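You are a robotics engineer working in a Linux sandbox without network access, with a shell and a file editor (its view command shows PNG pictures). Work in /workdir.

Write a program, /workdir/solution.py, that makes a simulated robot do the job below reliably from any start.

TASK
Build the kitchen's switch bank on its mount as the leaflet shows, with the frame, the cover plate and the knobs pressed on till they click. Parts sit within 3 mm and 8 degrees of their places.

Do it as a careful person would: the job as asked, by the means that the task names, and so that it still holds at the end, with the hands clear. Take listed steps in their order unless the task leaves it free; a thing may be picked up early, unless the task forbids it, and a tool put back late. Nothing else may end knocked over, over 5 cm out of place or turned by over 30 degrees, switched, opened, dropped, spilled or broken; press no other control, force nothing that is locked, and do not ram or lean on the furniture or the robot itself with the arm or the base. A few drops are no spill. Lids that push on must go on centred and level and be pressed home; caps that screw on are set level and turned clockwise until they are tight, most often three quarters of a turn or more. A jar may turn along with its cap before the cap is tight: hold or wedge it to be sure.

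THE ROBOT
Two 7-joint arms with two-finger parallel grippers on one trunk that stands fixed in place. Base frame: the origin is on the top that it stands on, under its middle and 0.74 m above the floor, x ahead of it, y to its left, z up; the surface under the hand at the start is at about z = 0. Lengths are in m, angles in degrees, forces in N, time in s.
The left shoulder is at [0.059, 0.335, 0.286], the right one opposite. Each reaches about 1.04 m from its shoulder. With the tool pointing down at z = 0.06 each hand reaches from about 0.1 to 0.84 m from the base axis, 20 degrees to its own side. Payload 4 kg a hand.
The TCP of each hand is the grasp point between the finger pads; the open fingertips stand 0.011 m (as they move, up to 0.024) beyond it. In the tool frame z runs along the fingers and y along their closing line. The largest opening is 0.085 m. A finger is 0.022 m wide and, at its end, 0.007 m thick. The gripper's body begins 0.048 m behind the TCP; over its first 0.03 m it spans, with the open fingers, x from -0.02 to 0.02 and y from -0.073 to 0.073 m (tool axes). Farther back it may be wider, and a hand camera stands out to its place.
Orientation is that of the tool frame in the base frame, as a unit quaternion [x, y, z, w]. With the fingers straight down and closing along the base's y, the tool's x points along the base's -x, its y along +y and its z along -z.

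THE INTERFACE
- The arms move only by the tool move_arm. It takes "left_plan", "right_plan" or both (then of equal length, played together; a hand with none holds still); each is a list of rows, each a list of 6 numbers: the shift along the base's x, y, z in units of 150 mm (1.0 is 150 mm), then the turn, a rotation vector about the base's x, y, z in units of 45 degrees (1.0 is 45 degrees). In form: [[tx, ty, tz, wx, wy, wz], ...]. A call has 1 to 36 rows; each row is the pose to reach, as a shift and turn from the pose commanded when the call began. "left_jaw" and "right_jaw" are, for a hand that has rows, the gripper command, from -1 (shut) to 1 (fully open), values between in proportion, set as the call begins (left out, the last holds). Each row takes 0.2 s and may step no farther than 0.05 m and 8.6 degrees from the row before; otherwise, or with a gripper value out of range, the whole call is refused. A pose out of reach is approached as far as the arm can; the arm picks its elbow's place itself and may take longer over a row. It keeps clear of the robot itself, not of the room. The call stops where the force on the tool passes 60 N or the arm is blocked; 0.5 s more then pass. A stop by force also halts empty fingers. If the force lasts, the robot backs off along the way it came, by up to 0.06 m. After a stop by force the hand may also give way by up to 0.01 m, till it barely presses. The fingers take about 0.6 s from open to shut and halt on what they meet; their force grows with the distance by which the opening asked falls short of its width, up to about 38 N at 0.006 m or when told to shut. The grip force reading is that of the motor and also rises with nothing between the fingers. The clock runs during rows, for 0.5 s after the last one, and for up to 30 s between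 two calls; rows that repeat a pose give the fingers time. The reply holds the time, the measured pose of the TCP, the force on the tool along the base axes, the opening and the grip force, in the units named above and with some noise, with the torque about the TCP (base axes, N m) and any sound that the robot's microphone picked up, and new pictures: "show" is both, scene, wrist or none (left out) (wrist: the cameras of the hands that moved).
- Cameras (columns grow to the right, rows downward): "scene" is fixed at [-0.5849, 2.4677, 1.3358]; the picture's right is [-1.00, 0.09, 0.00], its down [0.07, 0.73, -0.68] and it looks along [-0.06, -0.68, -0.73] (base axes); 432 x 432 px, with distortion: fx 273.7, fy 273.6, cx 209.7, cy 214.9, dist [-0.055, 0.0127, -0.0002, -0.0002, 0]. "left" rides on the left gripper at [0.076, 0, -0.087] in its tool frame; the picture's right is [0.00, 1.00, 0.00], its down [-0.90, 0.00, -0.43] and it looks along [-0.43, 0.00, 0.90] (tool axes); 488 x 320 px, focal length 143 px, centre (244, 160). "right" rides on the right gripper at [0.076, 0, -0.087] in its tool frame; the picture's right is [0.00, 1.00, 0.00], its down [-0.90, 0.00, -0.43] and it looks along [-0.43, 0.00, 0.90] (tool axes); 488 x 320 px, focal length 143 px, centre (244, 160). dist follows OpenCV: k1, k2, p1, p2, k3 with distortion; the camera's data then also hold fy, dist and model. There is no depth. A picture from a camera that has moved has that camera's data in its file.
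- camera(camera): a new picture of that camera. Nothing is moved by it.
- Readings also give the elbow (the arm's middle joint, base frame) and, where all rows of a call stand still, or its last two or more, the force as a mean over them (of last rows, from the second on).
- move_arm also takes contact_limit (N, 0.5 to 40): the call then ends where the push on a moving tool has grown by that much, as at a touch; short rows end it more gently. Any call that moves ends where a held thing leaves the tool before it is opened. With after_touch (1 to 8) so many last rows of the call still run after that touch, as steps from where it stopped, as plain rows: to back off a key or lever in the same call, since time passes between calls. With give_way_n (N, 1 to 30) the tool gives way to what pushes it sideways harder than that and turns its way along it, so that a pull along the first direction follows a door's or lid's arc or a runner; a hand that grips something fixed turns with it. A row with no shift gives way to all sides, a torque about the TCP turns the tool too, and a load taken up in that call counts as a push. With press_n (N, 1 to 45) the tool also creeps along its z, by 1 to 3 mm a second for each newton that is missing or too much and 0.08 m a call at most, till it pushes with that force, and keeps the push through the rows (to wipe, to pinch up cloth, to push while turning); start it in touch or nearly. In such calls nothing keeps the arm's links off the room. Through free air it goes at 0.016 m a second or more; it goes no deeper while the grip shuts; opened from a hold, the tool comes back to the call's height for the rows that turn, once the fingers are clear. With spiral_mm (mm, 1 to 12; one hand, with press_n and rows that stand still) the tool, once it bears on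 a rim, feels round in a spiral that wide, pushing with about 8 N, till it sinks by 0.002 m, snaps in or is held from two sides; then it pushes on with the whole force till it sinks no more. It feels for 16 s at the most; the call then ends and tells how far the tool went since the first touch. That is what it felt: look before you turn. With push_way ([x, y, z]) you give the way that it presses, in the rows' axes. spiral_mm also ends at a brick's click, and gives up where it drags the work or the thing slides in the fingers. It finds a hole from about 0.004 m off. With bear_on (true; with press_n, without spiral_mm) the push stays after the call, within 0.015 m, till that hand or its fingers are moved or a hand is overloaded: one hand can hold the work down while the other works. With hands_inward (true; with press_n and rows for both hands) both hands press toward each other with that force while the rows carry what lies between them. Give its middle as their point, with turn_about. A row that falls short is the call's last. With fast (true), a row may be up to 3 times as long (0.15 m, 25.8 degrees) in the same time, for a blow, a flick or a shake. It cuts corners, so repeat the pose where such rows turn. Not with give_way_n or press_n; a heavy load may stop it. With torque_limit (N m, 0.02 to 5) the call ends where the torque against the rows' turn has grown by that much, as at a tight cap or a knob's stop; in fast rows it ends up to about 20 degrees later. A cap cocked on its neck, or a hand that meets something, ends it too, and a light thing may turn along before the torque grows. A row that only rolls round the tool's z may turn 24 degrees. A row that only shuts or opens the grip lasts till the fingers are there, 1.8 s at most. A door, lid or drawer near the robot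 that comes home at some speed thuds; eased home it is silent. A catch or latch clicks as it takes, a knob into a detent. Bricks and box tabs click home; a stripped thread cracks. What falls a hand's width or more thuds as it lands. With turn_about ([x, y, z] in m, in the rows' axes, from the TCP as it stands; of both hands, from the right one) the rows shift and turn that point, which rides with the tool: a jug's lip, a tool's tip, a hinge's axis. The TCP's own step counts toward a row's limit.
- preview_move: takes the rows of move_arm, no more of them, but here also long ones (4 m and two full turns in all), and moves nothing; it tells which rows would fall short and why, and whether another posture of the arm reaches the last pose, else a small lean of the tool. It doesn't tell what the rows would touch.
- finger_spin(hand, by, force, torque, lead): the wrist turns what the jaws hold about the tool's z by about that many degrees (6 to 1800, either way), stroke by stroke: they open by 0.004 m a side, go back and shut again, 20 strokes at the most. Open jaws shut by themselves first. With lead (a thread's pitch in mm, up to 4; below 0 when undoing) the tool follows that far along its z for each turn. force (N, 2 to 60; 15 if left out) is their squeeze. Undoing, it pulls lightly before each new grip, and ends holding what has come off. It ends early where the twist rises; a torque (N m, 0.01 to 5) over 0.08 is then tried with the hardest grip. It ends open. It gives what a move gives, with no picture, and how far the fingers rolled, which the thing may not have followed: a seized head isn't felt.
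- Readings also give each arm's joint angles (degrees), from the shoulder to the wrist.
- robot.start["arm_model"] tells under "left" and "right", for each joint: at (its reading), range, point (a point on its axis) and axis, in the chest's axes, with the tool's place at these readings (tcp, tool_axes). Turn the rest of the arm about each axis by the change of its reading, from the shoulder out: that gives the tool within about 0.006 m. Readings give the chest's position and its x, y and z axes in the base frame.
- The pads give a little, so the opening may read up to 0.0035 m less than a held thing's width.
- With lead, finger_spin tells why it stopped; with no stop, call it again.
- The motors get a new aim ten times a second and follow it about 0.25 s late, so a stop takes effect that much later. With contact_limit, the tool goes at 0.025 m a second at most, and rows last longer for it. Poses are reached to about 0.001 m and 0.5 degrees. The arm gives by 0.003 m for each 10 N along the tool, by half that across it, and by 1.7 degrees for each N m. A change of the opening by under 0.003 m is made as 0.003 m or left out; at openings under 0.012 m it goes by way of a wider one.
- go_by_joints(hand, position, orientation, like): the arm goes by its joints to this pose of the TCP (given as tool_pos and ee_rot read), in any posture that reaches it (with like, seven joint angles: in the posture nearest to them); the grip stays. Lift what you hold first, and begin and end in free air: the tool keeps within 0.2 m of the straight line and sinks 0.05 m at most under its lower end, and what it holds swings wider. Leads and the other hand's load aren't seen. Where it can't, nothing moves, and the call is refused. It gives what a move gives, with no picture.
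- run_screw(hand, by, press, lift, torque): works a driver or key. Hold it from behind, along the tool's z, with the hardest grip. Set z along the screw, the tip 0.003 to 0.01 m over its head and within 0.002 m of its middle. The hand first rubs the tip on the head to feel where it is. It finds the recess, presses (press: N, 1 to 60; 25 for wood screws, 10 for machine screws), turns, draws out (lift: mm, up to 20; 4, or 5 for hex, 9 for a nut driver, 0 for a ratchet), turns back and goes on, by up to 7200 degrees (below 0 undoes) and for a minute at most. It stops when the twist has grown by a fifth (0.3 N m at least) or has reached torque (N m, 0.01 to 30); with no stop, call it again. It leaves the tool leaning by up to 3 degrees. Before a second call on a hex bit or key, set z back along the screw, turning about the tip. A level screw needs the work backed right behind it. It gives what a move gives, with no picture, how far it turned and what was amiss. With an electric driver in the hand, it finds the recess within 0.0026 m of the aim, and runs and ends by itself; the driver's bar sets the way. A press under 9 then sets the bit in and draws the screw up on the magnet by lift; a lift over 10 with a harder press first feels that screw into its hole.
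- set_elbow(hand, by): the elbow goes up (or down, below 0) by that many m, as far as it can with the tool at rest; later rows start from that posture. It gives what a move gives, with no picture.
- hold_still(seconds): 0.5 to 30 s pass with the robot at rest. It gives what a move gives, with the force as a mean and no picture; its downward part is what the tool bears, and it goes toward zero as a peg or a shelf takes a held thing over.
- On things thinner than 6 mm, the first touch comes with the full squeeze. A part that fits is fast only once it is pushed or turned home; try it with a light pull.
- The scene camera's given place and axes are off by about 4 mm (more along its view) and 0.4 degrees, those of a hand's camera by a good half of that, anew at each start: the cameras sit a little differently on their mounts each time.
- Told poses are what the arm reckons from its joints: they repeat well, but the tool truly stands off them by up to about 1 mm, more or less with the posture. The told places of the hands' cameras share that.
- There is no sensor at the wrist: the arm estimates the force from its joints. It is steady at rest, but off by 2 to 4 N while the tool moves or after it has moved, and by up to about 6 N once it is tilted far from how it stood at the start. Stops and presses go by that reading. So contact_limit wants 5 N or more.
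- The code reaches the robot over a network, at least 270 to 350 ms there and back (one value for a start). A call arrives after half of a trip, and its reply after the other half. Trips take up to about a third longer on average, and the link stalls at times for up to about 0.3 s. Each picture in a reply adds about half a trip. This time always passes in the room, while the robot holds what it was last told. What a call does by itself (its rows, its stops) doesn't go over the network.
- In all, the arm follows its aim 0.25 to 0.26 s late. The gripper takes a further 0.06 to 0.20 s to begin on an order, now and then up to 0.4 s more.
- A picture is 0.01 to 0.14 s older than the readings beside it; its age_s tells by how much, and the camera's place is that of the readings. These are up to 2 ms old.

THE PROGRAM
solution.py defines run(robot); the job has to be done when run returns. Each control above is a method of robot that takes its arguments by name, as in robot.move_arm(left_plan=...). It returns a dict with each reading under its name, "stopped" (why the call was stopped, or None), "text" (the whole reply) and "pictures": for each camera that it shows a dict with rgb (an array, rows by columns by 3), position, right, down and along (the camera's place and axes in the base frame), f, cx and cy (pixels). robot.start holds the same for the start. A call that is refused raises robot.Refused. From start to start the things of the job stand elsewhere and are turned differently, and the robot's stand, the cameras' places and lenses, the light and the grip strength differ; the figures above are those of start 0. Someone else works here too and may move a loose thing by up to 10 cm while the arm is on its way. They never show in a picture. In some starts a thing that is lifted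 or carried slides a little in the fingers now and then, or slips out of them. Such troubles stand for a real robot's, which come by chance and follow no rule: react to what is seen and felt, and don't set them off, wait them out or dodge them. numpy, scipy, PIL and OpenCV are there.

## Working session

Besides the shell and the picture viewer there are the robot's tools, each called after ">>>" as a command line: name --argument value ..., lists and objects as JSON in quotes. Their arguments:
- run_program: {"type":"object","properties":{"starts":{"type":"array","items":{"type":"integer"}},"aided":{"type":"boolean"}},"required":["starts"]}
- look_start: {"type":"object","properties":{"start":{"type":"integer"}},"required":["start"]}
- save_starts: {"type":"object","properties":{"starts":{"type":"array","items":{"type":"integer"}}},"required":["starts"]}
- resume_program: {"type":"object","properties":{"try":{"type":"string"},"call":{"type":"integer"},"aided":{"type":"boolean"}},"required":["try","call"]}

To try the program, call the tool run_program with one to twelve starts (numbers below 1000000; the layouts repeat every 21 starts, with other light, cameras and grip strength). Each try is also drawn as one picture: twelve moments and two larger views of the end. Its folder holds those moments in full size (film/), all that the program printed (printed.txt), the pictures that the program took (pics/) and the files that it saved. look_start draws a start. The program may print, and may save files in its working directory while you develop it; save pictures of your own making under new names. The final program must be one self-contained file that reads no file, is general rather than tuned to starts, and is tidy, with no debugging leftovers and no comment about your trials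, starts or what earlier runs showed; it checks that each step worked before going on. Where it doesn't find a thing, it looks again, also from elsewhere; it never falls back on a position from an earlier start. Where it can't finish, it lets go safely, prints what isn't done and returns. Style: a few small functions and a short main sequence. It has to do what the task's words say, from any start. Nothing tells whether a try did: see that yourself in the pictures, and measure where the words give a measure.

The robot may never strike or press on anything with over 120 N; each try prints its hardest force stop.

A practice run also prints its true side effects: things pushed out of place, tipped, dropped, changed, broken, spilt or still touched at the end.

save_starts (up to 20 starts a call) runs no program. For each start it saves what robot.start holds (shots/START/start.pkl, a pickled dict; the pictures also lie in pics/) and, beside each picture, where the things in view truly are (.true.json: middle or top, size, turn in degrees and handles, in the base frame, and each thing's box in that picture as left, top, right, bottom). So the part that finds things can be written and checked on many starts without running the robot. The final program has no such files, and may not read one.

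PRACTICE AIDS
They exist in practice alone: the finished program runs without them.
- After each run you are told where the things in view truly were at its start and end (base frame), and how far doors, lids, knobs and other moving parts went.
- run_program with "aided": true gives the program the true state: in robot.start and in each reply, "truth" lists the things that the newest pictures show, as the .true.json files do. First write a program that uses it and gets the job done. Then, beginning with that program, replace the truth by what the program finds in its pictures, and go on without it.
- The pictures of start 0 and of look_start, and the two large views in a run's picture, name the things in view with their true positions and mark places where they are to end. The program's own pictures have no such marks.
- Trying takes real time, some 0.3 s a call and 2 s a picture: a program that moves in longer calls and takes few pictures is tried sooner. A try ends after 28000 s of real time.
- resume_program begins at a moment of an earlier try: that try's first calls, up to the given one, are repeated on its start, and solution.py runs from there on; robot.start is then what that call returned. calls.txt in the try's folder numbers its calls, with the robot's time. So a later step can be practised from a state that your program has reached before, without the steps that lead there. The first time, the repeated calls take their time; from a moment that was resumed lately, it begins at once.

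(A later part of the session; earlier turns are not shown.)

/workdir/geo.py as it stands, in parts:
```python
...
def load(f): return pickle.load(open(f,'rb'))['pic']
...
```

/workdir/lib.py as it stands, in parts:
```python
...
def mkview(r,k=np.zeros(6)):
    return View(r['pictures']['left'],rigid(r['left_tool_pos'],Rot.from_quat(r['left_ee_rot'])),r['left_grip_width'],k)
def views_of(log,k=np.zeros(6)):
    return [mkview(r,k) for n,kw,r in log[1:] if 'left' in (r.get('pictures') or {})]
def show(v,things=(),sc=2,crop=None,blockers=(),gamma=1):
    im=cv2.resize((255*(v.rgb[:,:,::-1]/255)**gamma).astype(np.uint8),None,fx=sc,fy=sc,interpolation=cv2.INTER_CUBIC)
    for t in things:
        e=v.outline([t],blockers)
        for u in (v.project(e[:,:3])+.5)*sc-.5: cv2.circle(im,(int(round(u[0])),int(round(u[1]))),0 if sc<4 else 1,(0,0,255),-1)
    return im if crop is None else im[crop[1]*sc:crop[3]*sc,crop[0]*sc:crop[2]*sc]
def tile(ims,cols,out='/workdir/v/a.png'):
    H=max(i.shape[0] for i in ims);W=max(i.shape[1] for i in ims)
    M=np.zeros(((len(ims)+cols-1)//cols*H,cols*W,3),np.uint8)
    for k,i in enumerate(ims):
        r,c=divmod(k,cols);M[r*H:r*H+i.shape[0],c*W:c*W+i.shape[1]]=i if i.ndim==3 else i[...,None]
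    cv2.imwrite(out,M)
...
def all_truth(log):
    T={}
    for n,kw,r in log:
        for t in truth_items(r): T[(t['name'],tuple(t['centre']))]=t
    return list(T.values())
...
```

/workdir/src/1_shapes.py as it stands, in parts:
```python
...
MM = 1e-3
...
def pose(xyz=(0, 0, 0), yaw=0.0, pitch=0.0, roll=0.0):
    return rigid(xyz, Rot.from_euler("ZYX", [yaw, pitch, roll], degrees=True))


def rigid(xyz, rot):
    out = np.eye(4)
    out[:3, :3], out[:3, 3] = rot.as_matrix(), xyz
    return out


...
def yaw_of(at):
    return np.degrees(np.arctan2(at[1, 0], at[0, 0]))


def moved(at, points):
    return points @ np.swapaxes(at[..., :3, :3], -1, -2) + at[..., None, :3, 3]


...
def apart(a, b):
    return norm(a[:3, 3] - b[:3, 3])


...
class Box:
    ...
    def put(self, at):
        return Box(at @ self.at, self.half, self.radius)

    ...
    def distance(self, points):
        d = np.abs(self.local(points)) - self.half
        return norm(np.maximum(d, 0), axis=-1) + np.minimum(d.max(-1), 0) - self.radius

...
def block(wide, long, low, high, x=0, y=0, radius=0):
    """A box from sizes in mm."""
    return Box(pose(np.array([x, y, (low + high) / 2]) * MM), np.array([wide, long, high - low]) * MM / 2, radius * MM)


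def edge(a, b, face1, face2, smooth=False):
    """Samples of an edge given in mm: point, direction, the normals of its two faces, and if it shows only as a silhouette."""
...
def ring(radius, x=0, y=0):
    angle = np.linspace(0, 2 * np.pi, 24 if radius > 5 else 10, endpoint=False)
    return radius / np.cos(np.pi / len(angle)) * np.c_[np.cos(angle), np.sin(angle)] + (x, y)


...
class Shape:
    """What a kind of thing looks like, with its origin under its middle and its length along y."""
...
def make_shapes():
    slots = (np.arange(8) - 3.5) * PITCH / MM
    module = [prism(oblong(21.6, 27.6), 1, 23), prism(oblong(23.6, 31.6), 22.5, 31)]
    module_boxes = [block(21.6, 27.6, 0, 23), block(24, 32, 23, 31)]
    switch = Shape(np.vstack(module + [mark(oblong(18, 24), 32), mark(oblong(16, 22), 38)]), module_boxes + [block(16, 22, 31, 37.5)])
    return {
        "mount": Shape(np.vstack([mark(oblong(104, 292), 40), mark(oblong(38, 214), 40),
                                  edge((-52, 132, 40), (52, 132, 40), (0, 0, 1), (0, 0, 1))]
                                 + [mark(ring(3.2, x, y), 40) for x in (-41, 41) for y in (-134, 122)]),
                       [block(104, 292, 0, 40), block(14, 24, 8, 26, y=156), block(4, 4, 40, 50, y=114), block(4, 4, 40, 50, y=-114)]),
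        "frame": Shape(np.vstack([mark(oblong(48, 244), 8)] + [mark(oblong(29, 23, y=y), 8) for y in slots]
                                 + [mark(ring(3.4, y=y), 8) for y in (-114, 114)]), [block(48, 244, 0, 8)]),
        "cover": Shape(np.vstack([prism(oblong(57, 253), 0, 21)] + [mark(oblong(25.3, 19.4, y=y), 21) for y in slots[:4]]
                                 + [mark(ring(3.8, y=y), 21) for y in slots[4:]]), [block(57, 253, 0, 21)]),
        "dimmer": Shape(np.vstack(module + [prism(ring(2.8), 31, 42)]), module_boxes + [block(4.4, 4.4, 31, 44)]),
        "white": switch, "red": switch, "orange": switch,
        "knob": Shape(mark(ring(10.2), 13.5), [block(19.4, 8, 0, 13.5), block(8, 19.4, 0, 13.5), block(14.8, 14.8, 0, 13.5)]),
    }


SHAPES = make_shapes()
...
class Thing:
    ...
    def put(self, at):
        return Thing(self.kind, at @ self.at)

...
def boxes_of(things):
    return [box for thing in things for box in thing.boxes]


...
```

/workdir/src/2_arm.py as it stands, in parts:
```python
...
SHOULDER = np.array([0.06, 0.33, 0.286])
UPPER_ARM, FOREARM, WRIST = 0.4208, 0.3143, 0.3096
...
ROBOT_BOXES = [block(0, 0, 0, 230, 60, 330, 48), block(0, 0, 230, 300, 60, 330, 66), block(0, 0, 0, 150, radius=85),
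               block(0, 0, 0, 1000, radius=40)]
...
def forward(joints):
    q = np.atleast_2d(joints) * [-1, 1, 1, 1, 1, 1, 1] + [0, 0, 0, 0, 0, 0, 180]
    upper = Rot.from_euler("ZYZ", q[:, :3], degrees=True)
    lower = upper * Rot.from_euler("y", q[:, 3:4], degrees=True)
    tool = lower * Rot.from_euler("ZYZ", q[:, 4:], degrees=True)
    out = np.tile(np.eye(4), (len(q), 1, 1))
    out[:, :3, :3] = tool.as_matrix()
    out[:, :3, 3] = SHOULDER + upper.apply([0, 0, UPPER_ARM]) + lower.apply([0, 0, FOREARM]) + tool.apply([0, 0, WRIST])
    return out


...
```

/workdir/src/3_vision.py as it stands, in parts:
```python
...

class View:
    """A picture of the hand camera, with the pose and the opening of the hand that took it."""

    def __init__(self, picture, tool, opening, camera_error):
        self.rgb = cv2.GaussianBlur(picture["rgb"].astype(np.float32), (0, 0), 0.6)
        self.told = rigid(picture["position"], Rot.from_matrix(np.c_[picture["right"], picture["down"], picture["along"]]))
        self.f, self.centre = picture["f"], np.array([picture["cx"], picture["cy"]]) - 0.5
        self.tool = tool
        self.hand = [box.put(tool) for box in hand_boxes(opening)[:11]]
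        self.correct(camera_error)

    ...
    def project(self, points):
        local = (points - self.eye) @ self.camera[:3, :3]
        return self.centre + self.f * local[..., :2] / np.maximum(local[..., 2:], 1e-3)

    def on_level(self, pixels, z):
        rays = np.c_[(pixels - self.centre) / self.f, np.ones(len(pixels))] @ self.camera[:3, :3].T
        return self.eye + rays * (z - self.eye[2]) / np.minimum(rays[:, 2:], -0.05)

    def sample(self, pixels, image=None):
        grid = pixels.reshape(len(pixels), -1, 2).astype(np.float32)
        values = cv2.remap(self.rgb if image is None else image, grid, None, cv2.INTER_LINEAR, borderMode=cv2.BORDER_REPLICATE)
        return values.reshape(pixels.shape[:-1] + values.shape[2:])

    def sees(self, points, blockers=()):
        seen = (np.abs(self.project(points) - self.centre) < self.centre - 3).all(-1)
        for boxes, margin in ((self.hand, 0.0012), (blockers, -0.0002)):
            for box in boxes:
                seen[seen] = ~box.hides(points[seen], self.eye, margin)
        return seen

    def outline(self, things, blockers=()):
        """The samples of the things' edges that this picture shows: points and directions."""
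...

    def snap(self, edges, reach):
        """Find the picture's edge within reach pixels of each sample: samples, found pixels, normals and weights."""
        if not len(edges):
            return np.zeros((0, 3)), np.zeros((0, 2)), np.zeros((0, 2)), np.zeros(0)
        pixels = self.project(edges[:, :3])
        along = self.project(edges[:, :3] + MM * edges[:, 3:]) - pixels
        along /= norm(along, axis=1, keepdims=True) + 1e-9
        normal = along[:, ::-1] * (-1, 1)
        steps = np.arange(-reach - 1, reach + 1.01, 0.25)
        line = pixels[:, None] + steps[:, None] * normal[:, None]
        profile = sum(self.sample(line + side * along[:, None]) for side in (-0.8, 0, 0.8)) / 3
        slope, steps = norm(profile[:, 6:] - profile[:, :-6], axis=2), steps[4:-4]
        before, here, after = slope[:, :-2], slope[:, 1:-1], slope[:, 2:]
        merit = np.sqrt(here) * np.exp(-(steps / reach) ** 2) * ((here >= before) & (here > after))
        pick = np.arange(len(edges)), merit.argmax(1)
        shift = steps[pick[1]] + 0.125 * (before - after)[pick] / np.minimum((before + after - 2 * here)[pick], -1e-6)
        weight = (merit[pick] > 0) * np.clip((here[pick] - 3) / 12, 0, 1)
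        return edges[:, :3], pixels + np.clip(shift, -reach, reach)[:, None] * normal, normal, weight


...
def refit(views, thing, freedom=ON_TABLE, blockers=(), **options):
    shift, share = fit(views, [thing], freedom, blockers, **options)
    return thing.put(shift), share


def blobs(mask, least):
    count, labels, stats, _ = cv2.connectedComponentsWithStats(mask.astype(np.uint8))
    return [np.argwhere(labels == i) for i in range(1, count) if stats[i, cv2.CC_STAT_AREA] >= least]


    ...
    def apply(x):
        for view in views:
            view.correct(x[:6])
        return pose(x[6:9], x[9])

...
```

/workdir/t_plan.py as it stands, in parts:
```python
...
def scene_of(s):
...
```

View /workdir/v/a.png

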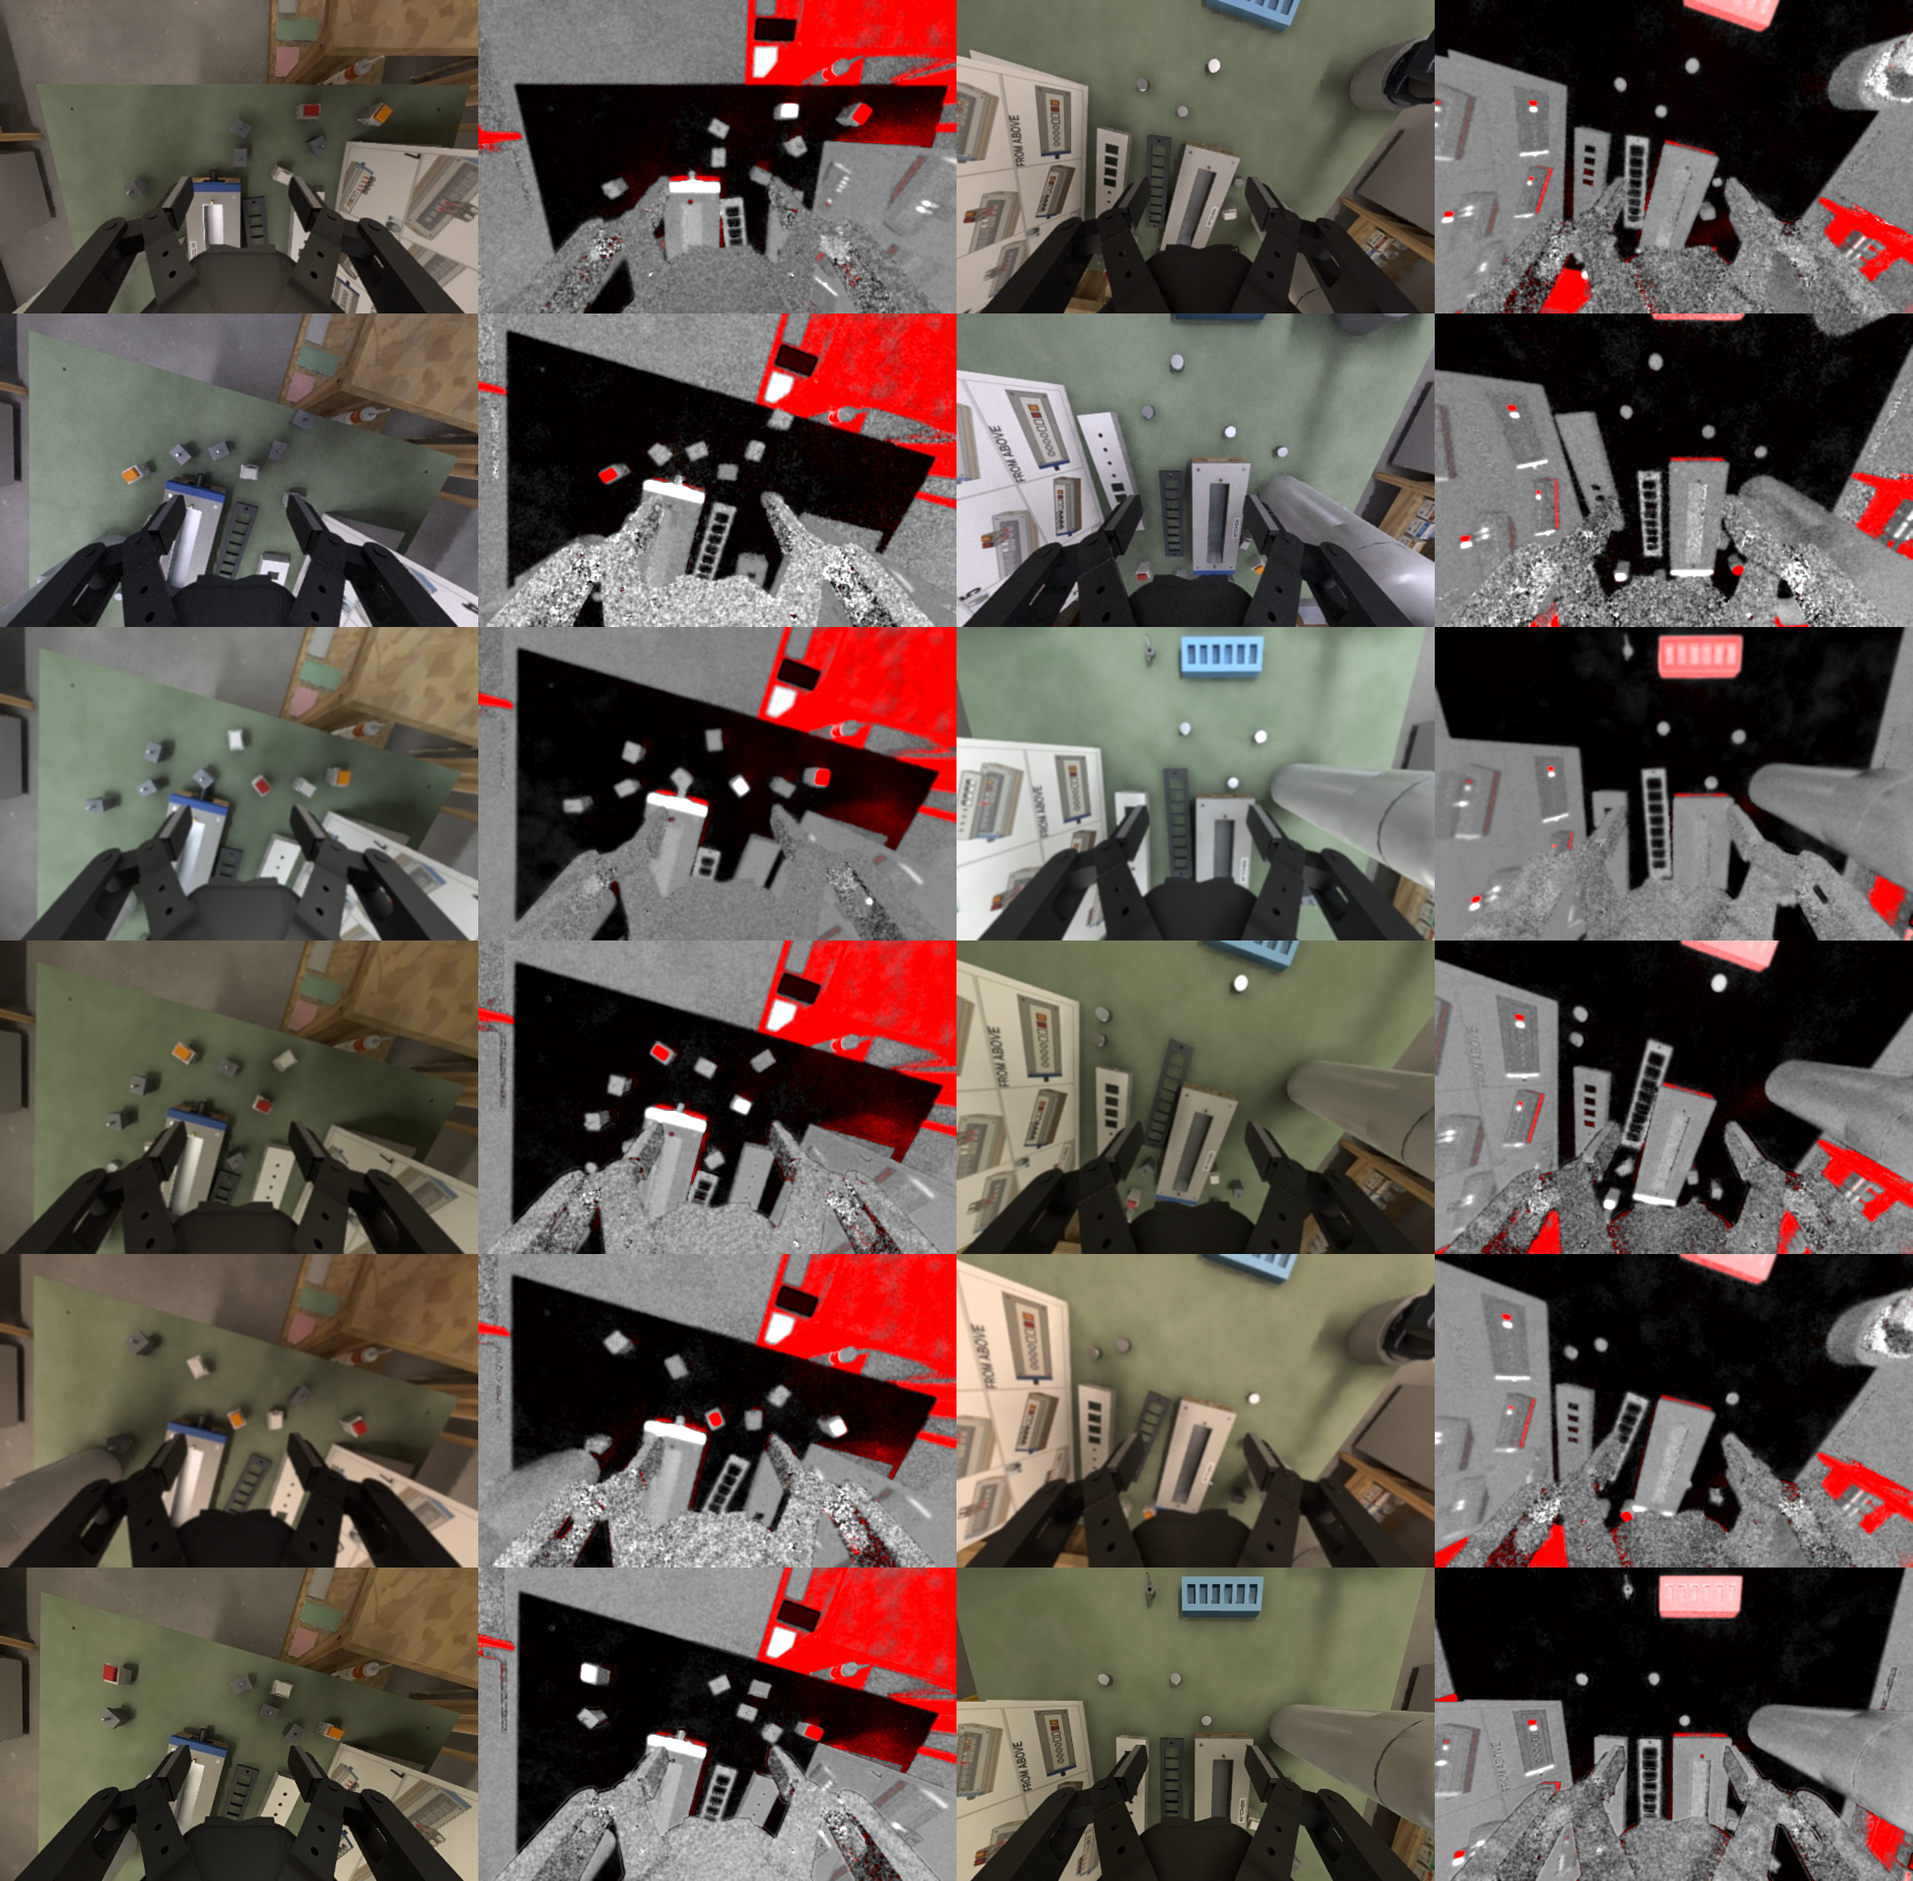

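```bash
cd /workdir; python3 - <<'EOF'
p='src/3_vision.py'; s=open(p).read()
s=s.replace('''    def snap(self, edges, reach):
        """Find the picture's edge within reach pixels of each sample: samples, found pixels, normals and weights."""
        if not len(edges):
            return np.zeros((0, 3)), np.zeros((0, 2)), np.zeros((0, 2)), np.zeros(0)
        pixels = self.project(edges[:, :3])
        along = self.project(edges[:, :3] + MM * edges[:, 3:]) - pixels
        along /= norm(along, axis=1, keepdims=True) + 1e-9
        normal = along[:, ::-1] * (-1, 1)
''','''    def across(self, edges, shift=np.eye(4)):
        """The pixels of these samples, and the directions along and across their edges."""
        pixels = self.project(moved(shift, edges[:, :3]))
        along = self.project(moved(shift, edges[:, :3] + MM * edges[:, 3:])) - pixels
        along /= norm(along, axis=-1, keepdims=True) + 1e-9
        return pixels, along, along[..., ::-1] * (-1, 1)

    def contrast(self, edges, shifts):
        """For each shift, how many of the samples then lie on an edge of the picture that runs their way."""
        pixels, along, normal = self.across(edges, shifts)
        light = self.sample(pixels).mean(-1) + 25
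        step, drift = (norm(self.sample(pixels + 0.7 * way) - self.sample(pixels - 0.7 * way), axis=-1) / light for way in (normal, along))
        return ((step - drift) / (step + drift + 0.12)).sum(1)

    def snap(self, edges, reach):
        """Find the picture's edge within reach pixels of each sample: samples, found pixels, normals and weights."""
        if not len(edges):
            return np.zeros((0, 3)), np.zeros((0, 2)), np.zeros((0, 2)), np.zeros(0)
        pixels, along, normal = self.across(edges)
''')
s=s.replace('''        self.f, self.centre =''','''        self.tint = tint(cv2.GaussianBlur(self.rgb, (0, 0), 0.6))
        self.f, self.centre =''')
s=s.replace('''class View:''','''def tint(rgb):
    """Green over red and green over blue, as logarithms."""
    return np.log((rgb[..., 1:2] + 4) / (rgb[..., ::2] + 4))


class View:''')
s=s.replace('''def blobs(''','''def search(views, thing, spans, blockers=(), pivot=None):
    """Try every shift of a grid; spans gives its values in mm and degrees for each of the pivot's axes. Gives the thing and its score."""
    pivot = thing.at if pivot is None else pivot
    six = np.array(list(product(*spans)), float)
    shifts = pivot @ rigid(six[:, :3] * MM, Rot.from_rotvec(six[:, 3:], degrees=True)) @ inv(pivot)
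    total, count = np.zeros(len(shifts)), 5
    for view in views:
        edges, weight = view.outline([thing], blockers), min(1, (0.3 / apart(view.camera, thing.at)) ** 3)
        if len(edges):
            total, count = total + weight * view.contrast(edges, shifts), count + weight * len(edges)
    return thing.put(shifts[total.argmax()]), total.max() / count


def span(reach, step):
    return np.arange(-(reach // step), reach // step + 1) * step


def blobs(''')
open(p,'w').write(s)
p='src/1_shapes.py'; s=open(p).read()
s=s.replace('''    out = np.eye(4)
    out[:3, :3], out[:3, 3] = rot.as_matrix(), xyz
''','''    out = np.tile(np.eye(4), np.shape(xyz)[:-1] + (1, 1))
    out[..., :3, :3], out[..., :3, 3] = rot.as_matrix(), xyz
''')
s=s.replace('''[block(48, 244, 0, 8)]),''','''
                       [block(9.5, 244, 0, 8, x=x) for x in (-19.25, 19.25)] + [block(48, 19.5, 0, 8, y=y) for y in (-112.25, 112.25)]),''').replace('''(-114, 114)]), \n''','''(-114, 114)]),\n''')
s=s.replace('''        "dimmer": Shape''','''        "leaflet": Shape(np.vstack([edge((0, -210, 1), (0, 210, 1), (0, 0, 1), (0, 0, 1))]
                                   + [edge((0, y, 0), (87, y, 120), (0, 0, 1), (0, 0, 1)) for y in (-210, 210)]),
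                         [block(330, 420, -100, 0, x=165).put(pose(pitch=-54))]),
        "dimmer": Shape''')
open(p,'w').write(s)
p='src/2_arm.py'; s=open(p).read()
s=s.replace('''    out = np.tile(np.eye(4), (len(q), 1, 1))
    out[:, :3, :3] = tool.as_matrix()
    out[:, :3, 3] = SHOULDER + upper.apply([0, 0, UPPER_ARM]) + lower.apply([0, 0, FOREARM]) + tool.apply([0, 0, WRIST])
    return out
''','''    return rigid(SHOULDER + upper.apply([0, 0, UPPER_ARM]) + lower.apply([0, 0, FOREARM]) + tool.apply([0, 0, WRIST]), tool)
''')
open(p,'w').write(s)
EOF
cat > src/4_find.py <<'EOF'


# ---------------------------------------------------------------- finding the loose things

CELL = 2 * MM
MODULES = ("dimmer", "white", "red", "orange")


def grid(low, high, z):
    return np.stack(np.meshgrid(np.arange(low[0], high[0], CELL), np.arange(low[1], high[1], CELL), z, indexing="ij"), -1)[:, :, 0]


def depth_in(boxes, points):
    return np.min([box.distance(points) for box in boxes], 0)


def table_tint(views, mount):
    points = grid(mount[:2, 3] - (0.2, 0.3), mount[:2, 3] + (0.2, 0.3), 0)[::5, ::5].reshape(-1, 3)
    seen = [view.sample(view.project(points), view.tint)[view.sees(points, Thing("mount", mount).boxes + ROBOT_BOXES)] for view in views]
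    return np.median(np.vstack(seen), 0)


class Chart:
    """What is left of the space over the bench when every ray that meets the green top is carved away."""

    def __init__(self, views, green, low, high):
        self.views, self.green, self.floor = views, green, grid(low, high, 0)
        self.bare = []
        for view in views:
            off = green - view.tint
            bare = np.clip(1 - np.maximum(off @ (0.55, 0.83) / 0.16, np.abs(off @ (0.83, -0.55)) / 0.2 - 0.8), 0, 1)
            pixels = np.argwhere(bare > 0)
            bare[tuple(pixels[~view.sees(view.on_level(pixels[:, ::-1], 0), ROBOT_BOXES)].T)] = 0
            self.bare.append(bare.astype(np.float32))

    def solid(self, z):
        points = self.floor + (0, 0, z)
        free = [view.sample(view.project(points), bare) * np.clip((0.75 - norm(points - view.eye, axis=2)) / 0.3, 0, 1)
                for view, bare in zip(self.views, self.bare)]
        return np.float32(1 - np.max(free, 0))

    def guesses(self, thing, z, yaws, taken, count):
        """The places on the table where the thing, turned by one of the yaws, best fills the slice at height z."""
        solid, size = self.solid(z), round(np.abs(SHAPES[thing.kind].edges[:, :3]).max() / CELL + 12) * CELL
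        patch, scores = grid((-size, -size), (size + MM, size + MM), z), []
        for yaw in yaws:
            depth = depth_in(thing.put(pose(yaw=yaw)).boxes, patch)
            inside, round_it = depth < -0.4 * MM, (depth > 2 * MM) & (depth < 8 * MM)
            scores.append(cv2.filter2D(solid, -1, np.float32(2 * inside / inside.sum() - round_it / round_it.sum())) - 1)
        score, best_yaw = np.max(scores, 0), np.argmax(scores, 0)
        score[depth_in(taken, self.floor + (0, 0, 4 * MM)) < 6 * MM] = 0
        for _ in range(count):
            cell = np.unravel_index(score.argmax(), score.shape)
            if score[cell] > 0.15:
                yield thing.put(pose(self.floor[cell], yaws[best_yaw[cell]])), score[cell]
            score[norm(self.floor - self.floor[cell], axis=2) < 0.02] = 0


def locate(views, thing, blockers, reach=4, turn=6):
    """Search near a thing that stands on the table, then fit it. Gives the thing and its score."""
    views = [view for view in views if apart(view.camera, thing.at) < 0.6]
    step = 1 if thing.kind in ("frame", "cover", "leaflet") else 5
    turns = span(turn if thing.kind != "knob" else 0, step)
    thing, _ = search(views, thing, [span(reach, 1.3), span(reach, 1.3), [0], [0], [0], turns], blockers, pose(thing.at[:3, 3]))
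    thing, _ = refit(views, thing, (2, 2, 0.01, 0.01, 0.01, step if len(turns) > 1 else 0.01), blockers, pivot=pose(thing.at[:3, 3]), reaches=(2, 1.5, 1.5))
    return search(views, thing, [[0]] * 6, blockers)
EOF
cat > t_det.py <<'EOF'
from lib import *
from t_plan import scene_of
import time,sys
for s in map(int,sys.argv[1:]):
    log,k,mount,things,fixed=scene_of(s); V=views_of(log,k); t0=time.time()
    T=all_truth(log); L=[t for t in T if t['name']=='switch leaflet'][0]
    things.append(Thing('leaflet',pose((*L['centre'][:2],0),L['yaw']+90)@pose((-.0965,0,0))))
    green=table_tint(V,mount); C=Chart(V,green,mount[:2,3]-(.3,.45),mount[:2,3]+(.4,.4))
    taken=Thing('mount',mount).boxes+ROBOT_BOXES
    print('==',s,round(time.time()-t0,1))
    for kind,z,yaws,n,N,flips,turn in [('leaflet',.006,span(12,2),1,2,[0],2),('cover',.018,np.arange(0,180,3),1,3,[0,180],2),('frame',.005,np.arange(0,180,3),1,3,[0],2),('white',.028,np.arange(0,180,30),8,14,[0,45,90,135],20),('knob',.011,[0],4,9,[0],0)]:
        out=[];res=[]
        for g,sc in C.guesses(Thing(kind,np.eye(4)),z,yaws,taken,N):
            t,e=max((locate(V,Thing(kk,g.at@pose(yaw=f)),taken,4,turn) for f in flips for kk in ([kind] if kind!='white' else ['white','dimmer'])),key=lambda r:r[1])
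            c=[u for u in things if (u.kind==kind or kind=='white' and u.kind in MODULES) and apart(u.at,t.at)<.015]
            if c:
                dy=(yaw_of(t.at)-yaw_of(c[0].at)+90)%(180 if kind!='cover' else 360)-90 if kind!='knob' else 0
                bad=apart(c[0].at,t.at)>.003 or abs(dy)>6 or (t.kind=='dimmer')!=(c[0].kind=='dimmer')
                out.append(f'{sc:.2f}/{e:.2f}'+(f'({c[0].kind[0]}{t.kind[0]} {apart(c[0].at,t.at)*1e3:.0f}mm {dy:.0f})' if bad else ''))
            else: out.append(f'x{sc:.2f}/{e:.2f}')
            res.append((sc+2*e,t))
        taken=taken+boxes_of([t for _,t in sorted(res,key=lambda r:-r[0])[:n]])
        print(kind[:3],sum(o[0]!='x' for o in out),' '.join(out).replace('0.','.'))
    if len(sys.argv)==2: tile([np.uint8(C.solid(z)[::-1,::-1]*255) for z in (.005,.011,.018,.028)],4)
EOF
time python3 t_det.py 4
```

```text
== 4 2.0
lea 2 .36/.61 .24/.56(ll 9mm 0)
cov 1 .65/.66 x.50/.46 x.48/.49
fra 1 .63/.43 x.21/.02 x.21/.03
whi 8 .91/.33 .87/.37 .84/.34 .77/.40 .76/.36 .74/.32 .73/.40 .70/.31 x.53/.02 x.48/.10 x.47/.02 x.43/.18 x.41/.06 x.41/.11
kno 4 .86/.66 .80/.53 .78/.61 .55/.52 x.49/.02 x.49/.02 x.49/.00 x.48/.00 x.47/-.03
real	0m16.344s
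user	0m16.369s
sys	0m0.616s
```

View /workdir/v/a.png

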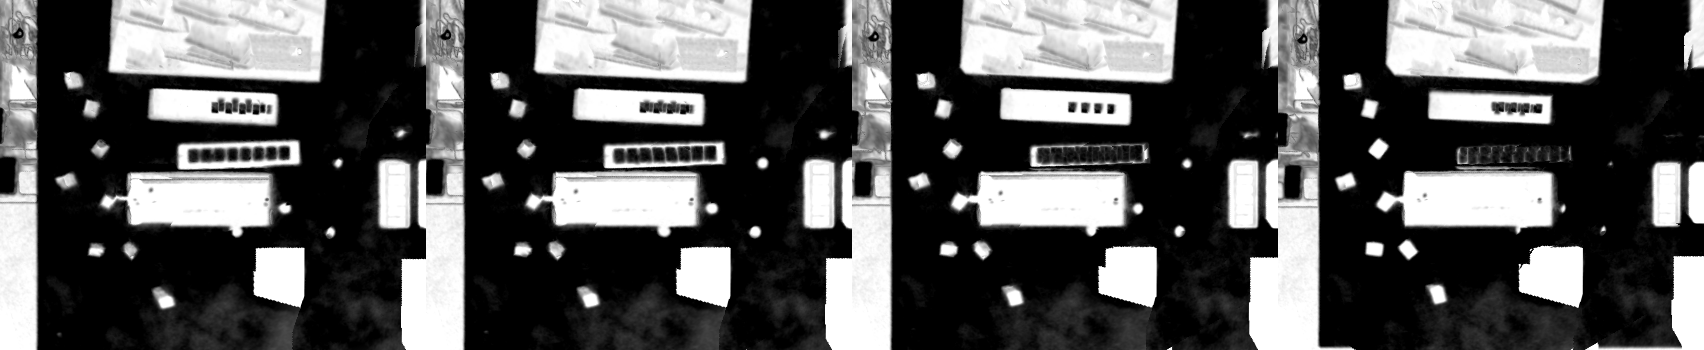

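```bash
cd /workdir; export OMP_NUM_THREADS=1 OPENBLAS_NUM_THREADS=1; (python3 t_det.py 0 1 2 3 5 6 7 8 9 > /tmp/d1.txt &  python3 t_det.py 10 11 12 13 14 15 16 17 18 19 > /tmp/d2.txt; wait); python3 - <<'EOF'
import re
for l in open('/tmp/d1.txt').readlines()+open('/tmp/d2.txt').readlines():
    if l.startswith('=='): print('\n'+l.split()[1],end=': '); continue
    k,n,rest=l.strip().split(' ',2) if l.count(' ')>1 else (l[:3],'0','')
    items=re.findall(r'(x?)(-?1?\.\d+)/(-?\.\d+)(\(.*?\))?',rest)
    tr=[(float(a),float(b),c) for x,a,b,c in items if not x]; fa=[(float(a),float(b)) for x,a,b,c in items if x]
    if k in('lea','cov','fra'): tr=sorted(tr,key=lambda t:-t[0]-2*t[1])[:1]
    w=min(tr,key=lambda t:t[0]+2*t[1]) if tr else None; f=max(fa,key=lambda t:t[0]+2*t[1]) if fa else None
    print(k,len(tr),w and '%.2f/%.2f'%w[:2],f and 'x%.2f/%.2f'%f,''.join(t[2] for t in tr),end=' | ')
EOF
```

```text
0: lea 0 None x0.48/-0.02  | cov 1 0.68/0.70 x0.47/0.51  | fra 1 0.67/0.49 x0.20/0.06  | whi 8 0.84/0.31 x0.44/0.16  | kno 4 0.82/0.50 x0.44/0.14  | 
1: lea 1 0.28/0.43 None  | cov 1 0.65/0.70 x0.45/0.49  | fra 1 0.69/0.46 x0.23/0.04  | whi 8 0.52/0.36 x0.46/0.21  | kno 4 0.79/0.54 x0.43/0.10  | 
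2: lea 0 None x0.36/0.03  | cov 1 0.66/0.71 x0.44/0.53  | fra 1 0.66/0.50 x0.24/0.05  | whi 8 0.73/0.32 x0.42/0.21  | kno 3 0.89/0.47 x0.44/0.11  | 
3: lea 1 0.38/0.61 x0.24/0.52 (ll 4mm 0) | cov 1 0.68/0.68 x0.48/0.48  | fra 1 0.66/0.51 x0.24/0.05  | whi 8 0.64/0.37 x0.47/0.16  | kno 4 0.87/0.44 x0.48/0.09 (kk 3mm 0) | 
5: lea 1 0.37/0.59 x0.28/0.45  | cov 1 0.64/0.70 x0.46/0.49  | fra 1 0.64/0.51 x0.22/0.04  | whi 8 0.68/0.34 x0.46/0.17  | kno 4 0.79/0.46 x0.61/-0.01  | 
6: lea 1 0.40/0.52 x0.40/0.17  | cov 1 0.63/0.71 x0.44/0.53  | fra 1 0.69/0.42 x0.25/0.06  | whi 8 0.66/0.35 x0.47/0.14  | kno 4 0.87/0.49 x0.51/0.16  | 
7: lea 1 0.37/0.63 x0.29/0.09  | cov 1 0.64/0.70 x0.45/0.51  | fra 1 0.70/0.52 x0.25/0.04  | whi 8 0.49/0.43 x0.46/0.15  | kno 4 0.81/0.53 x0.52/0.07  | 
8: lea 1 0.32/0.64 x0.21/0.49  | cov 1 0.66/0.67 x0.47/0.48  | fra 1 0.47/0.43 x0.23/0.05  | whi 8 0.79/0.28 x0.44/0.20  | kno 4 0.80/0.39 x0.46/0.04  | 
9: lea 1 0.40/0.44 x0.50/-0.02  | cov 1 0.62/0.65 x0.46/0.47  | fra 1 0.51/0.39 x0.23/0.04  | whi 8 0.75/0.19 x0.44/0.20  | kno 4 0.74/0.34 x0.45/0.24  | 
10: lea 1 0.25/0.61 x0.21/0.50 (ll 4mm 0) | cov 1 0.63/0.68 x0.44/0.50  | fra 1 0.36/0.48 x0.23/0.05  | whi 8 0.63/0.42 x0.49/0.18  | kno 4 0.84/0.50 x0.45/0.09  | 
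11: lea 1 0.41/0.47 x0.51/0.04  | cov 1 0.69/0.67 x0.50/0.47  | fra 1 0.60/0.44 x0.24/0.02  | whi 8 0.84/0.28 x0.53/0.15  | kno 4 0.76/0.45 x0.42/0.13  | 
12: lea 1 0.31/0.63 x0.26/0.50 (ll 3mm 0) | cov 1 0.64/0.66 x0.45/0.49  | fra 1 0.56/0.38 x0.21/0.04  | whi 8 0.77/0.28 x0.47/0.18  | kno 4 0.80/0.53 x0.43/0.06  | 
13: lea 1 0.41/0.63 x0.41/0.15  | cov 1 0.63/0.69 x0.42/0.53  | fra 1 0.62/0.49 x0.24/0.05  | whi 8 0.67/0.41 x0.47/0.15  | kno 4 0.82/0.47 x0.46/0.12  | 
14: lea 1 0.46/0.63 x0.50/0.01  | cov 1 0.71/0.69 x0.49/0.50  | fra 1 0.66/0.49 x0.22/0.04  | whi 8 0.81/0.29 x0.51/0.14  | kno 4 0.81/0.42 x0.60/0.19  | 
15: lea 1 0.43/0.62 x0.43/0.13  | cov 1 0.63/0.68 x0.45/0.51  | fra 1 0.68/0.43 x0.25/0.04  | whi 8 0.67/0.32 x0.51/0.14  | kno 4 0.81/0.51 x0.48/0.15  | 
16: lea 1 0.34/0.61 None  | cov 1 0.64/0.69 x0.44/0.49  | fra 1 0.72/0.49 x0.24/0.05  | whi 8 0.88/0.30 x0.42/0.23  | kno 4 0.86/0.46 x0.48/0.08  | 
17: lea 1 0.47/0.65 x0.49/-0.04  | cov 1 0.68/0.68 x0.46/0.51  | fra 1 0.76/0.50 x0.24/0.04  | whi 8 0.80/0.29 x0.51/0.16  | kno 4 0.85/0.56 x0.47/0.27  | 
18: lea 0 None x0.50/0.03  | cov 1 0.67/0.69 x0.49/0.49  | fra 1 0.47/0.50 x0.24/0.05  | whi 8 0.66/0.40 x0.46/0.14  | kno 4 0.52/0.30 x0.44/0.19 (kk 4mm 0) | 
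19: lea 1 0.30/0.57 None (ll 10mm 0) | cov 1 0.65/0.68 x0.47/0.50  | fra 1 0.66/0.47 x0.24/0.04  | whi 8 0.78/0.30 x0.47/0.15  | kno 4 0.77/0.46 x0.50/0.22  | 
```

```bash
cd /workdir; python3 - <<'EOF'
from lib import *
from t_plan import scene_of
ims=[]
for s in (2,18):
    log,k,mount,things,fixed=scene_of(s); V=views_of(log,k)
    for v in (V[6],V[7]):
        im=show(v,[t for t in things if t.kind=='knob'],sc=2,gamma=.7)
        for r,z,c in [(.085,0,(255,0,0)),(.06,0,(0,255,255)),(.085,.15,(255,0,255)),(.04,.15,(0,255,0))]:
            for u in v.project(np.c_[ring(r*1e3)*MM,np.full(24,z)])*2: cv2.circle(im,(int(u[0]),int(u[1])),1,c,-1)
        for u in v.project(np.c_[ring(48,60,330)*MM,np.full(24,0)])*2: cv2.circle(im,(int(u[0]),int(u[1])),1,(0,255,255),-1)
        ims.append(im)
tile(ims,2)
EOF
```

```text
(no output)
```

View /workdir/v/a.png

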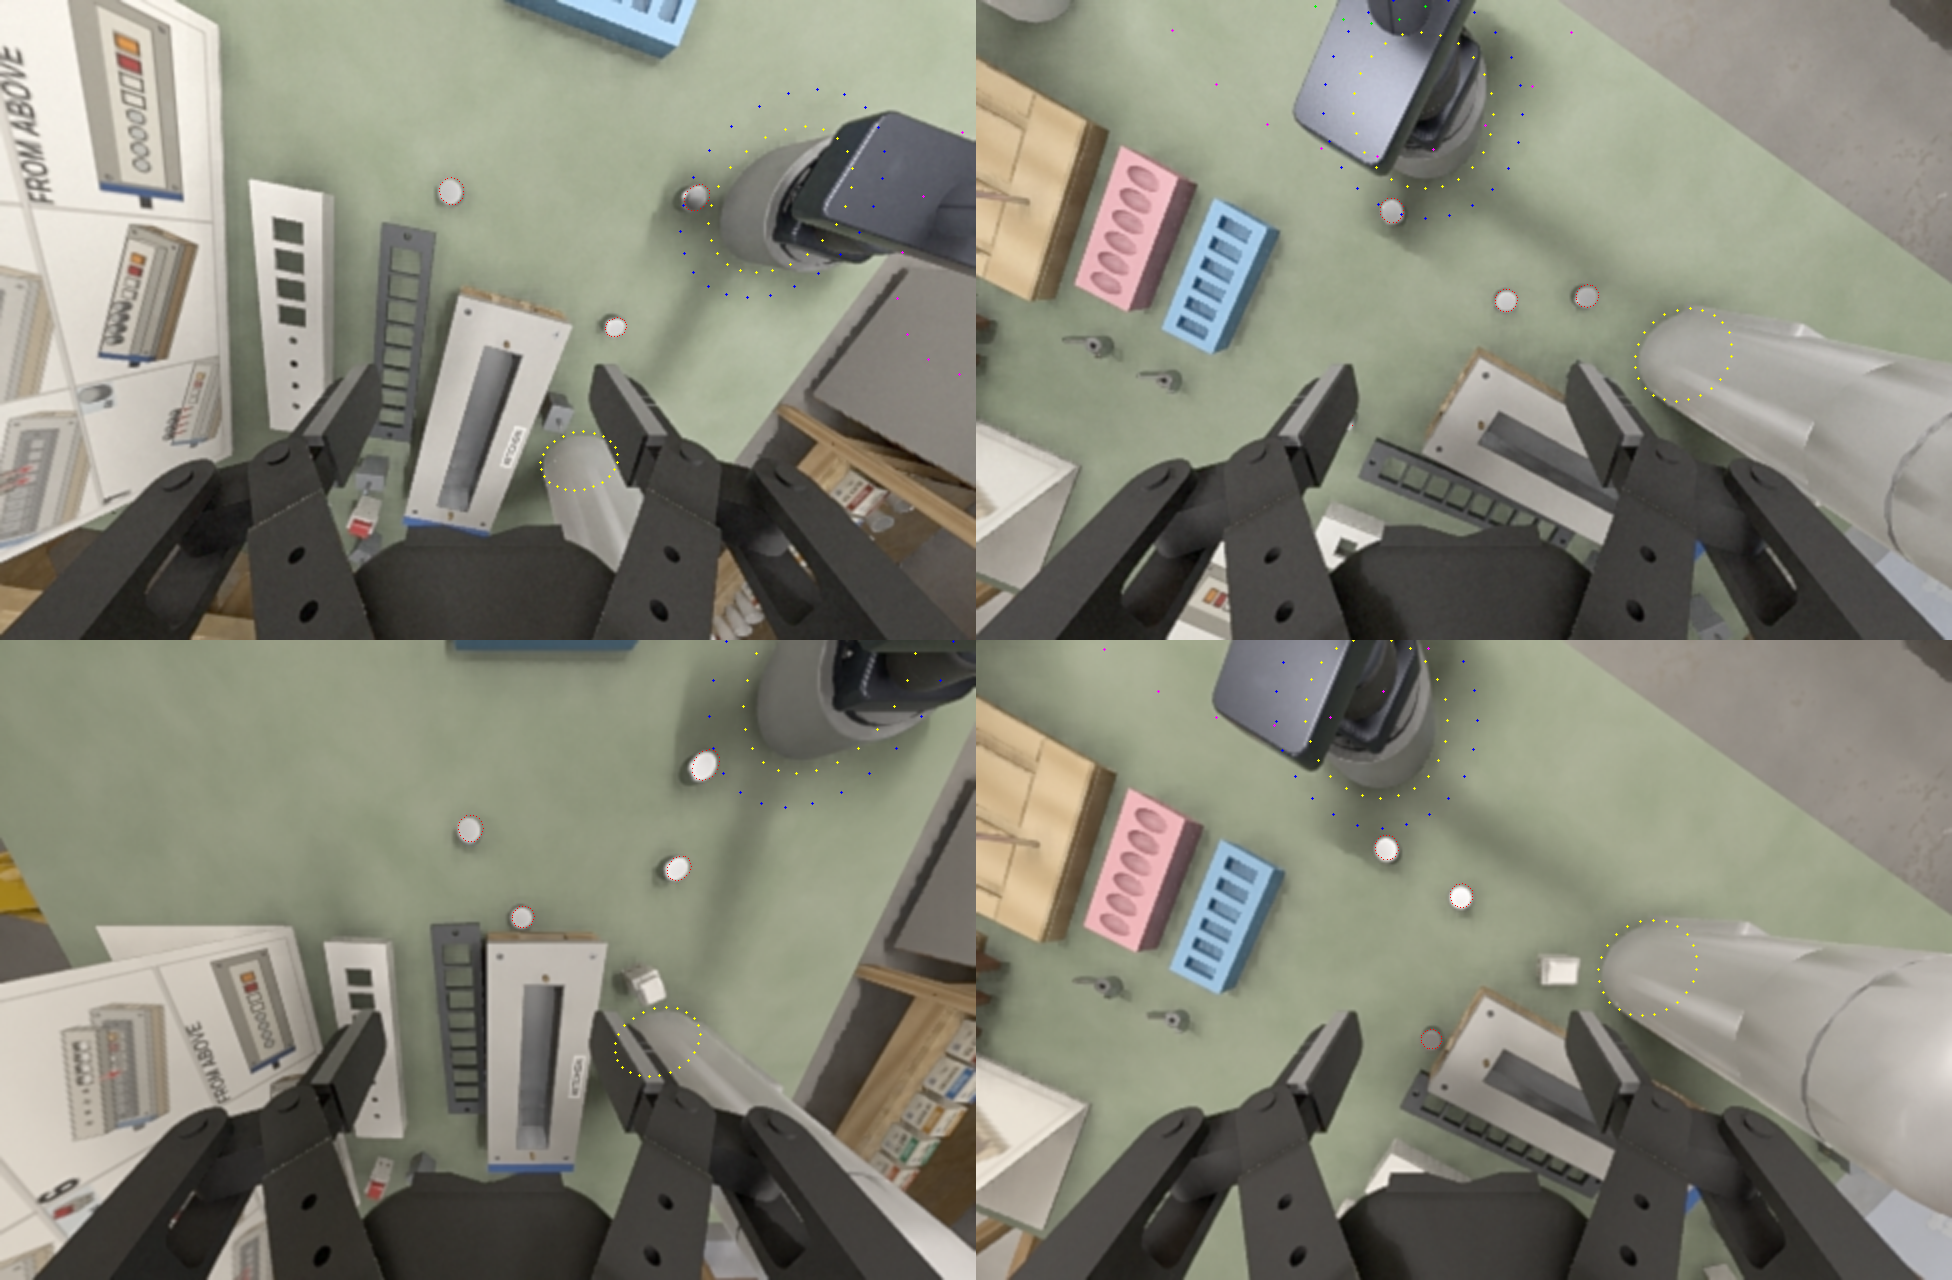

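```bash
cd /workdir; python3 - <<'EOF'
from lib import *
import lib
from t_plan import scene_of
lib.ROBOT_BOXES[:]=[]
Cs=[]
for s in (0,2,9,11,14,17,18,1,5):
    log,k,mount,things,fixed=scene_of(s); V=views_of(log,k)
    Cs.append(Chart(V,table_tint(V,mount),(-.12,-.12),(.12,.12)))
ims=[]
for z in (.005,.03,.05,.07,.09,.11,.13,.15,.17,.19):
    S=np.sort([C.solid(z) for C in Cs],0)[1]
    im=cv2.cvtColor(cv2.resize(np.uint8(S[::-1,::-1]*255),None,fx=3,fy=3),cv2.COLOR_GRAY2BGR)
    for r in (.03,.05,.07): cv2.circle(im,(180,180),int(r/.002*3),(0,0,255),1)
    cv2.putText(im,str(z),(2,14),0,.6,(0,255,0));ims.append(im)
st=pickle.load(open('shots/2/start.pkl','rb'))
tile(ims,5,'/workdir/v/a.png')
im=st['pictures']['scene']['rgb'][:,:,::-1]
a=cv2.imread('v/a.png'); r=cv2.resize(st['pictures']['right']['rgb'][:,:,::-1],None,fx=1.5,fy=1.5); c=cv2.resize(im[60:180,90:250],None,fx=4,fy=4,interpolation=cv2.INTER_CUBIC)
b=np.zeros((480,a.shape[1],3),np.uint8); b[:,:r.shape[1]]=r; b[:,740:740+640]=c
cv2.imwrite('v/a.png',np.vstack([a,b]))
EOF
```

```text
(no output)
```

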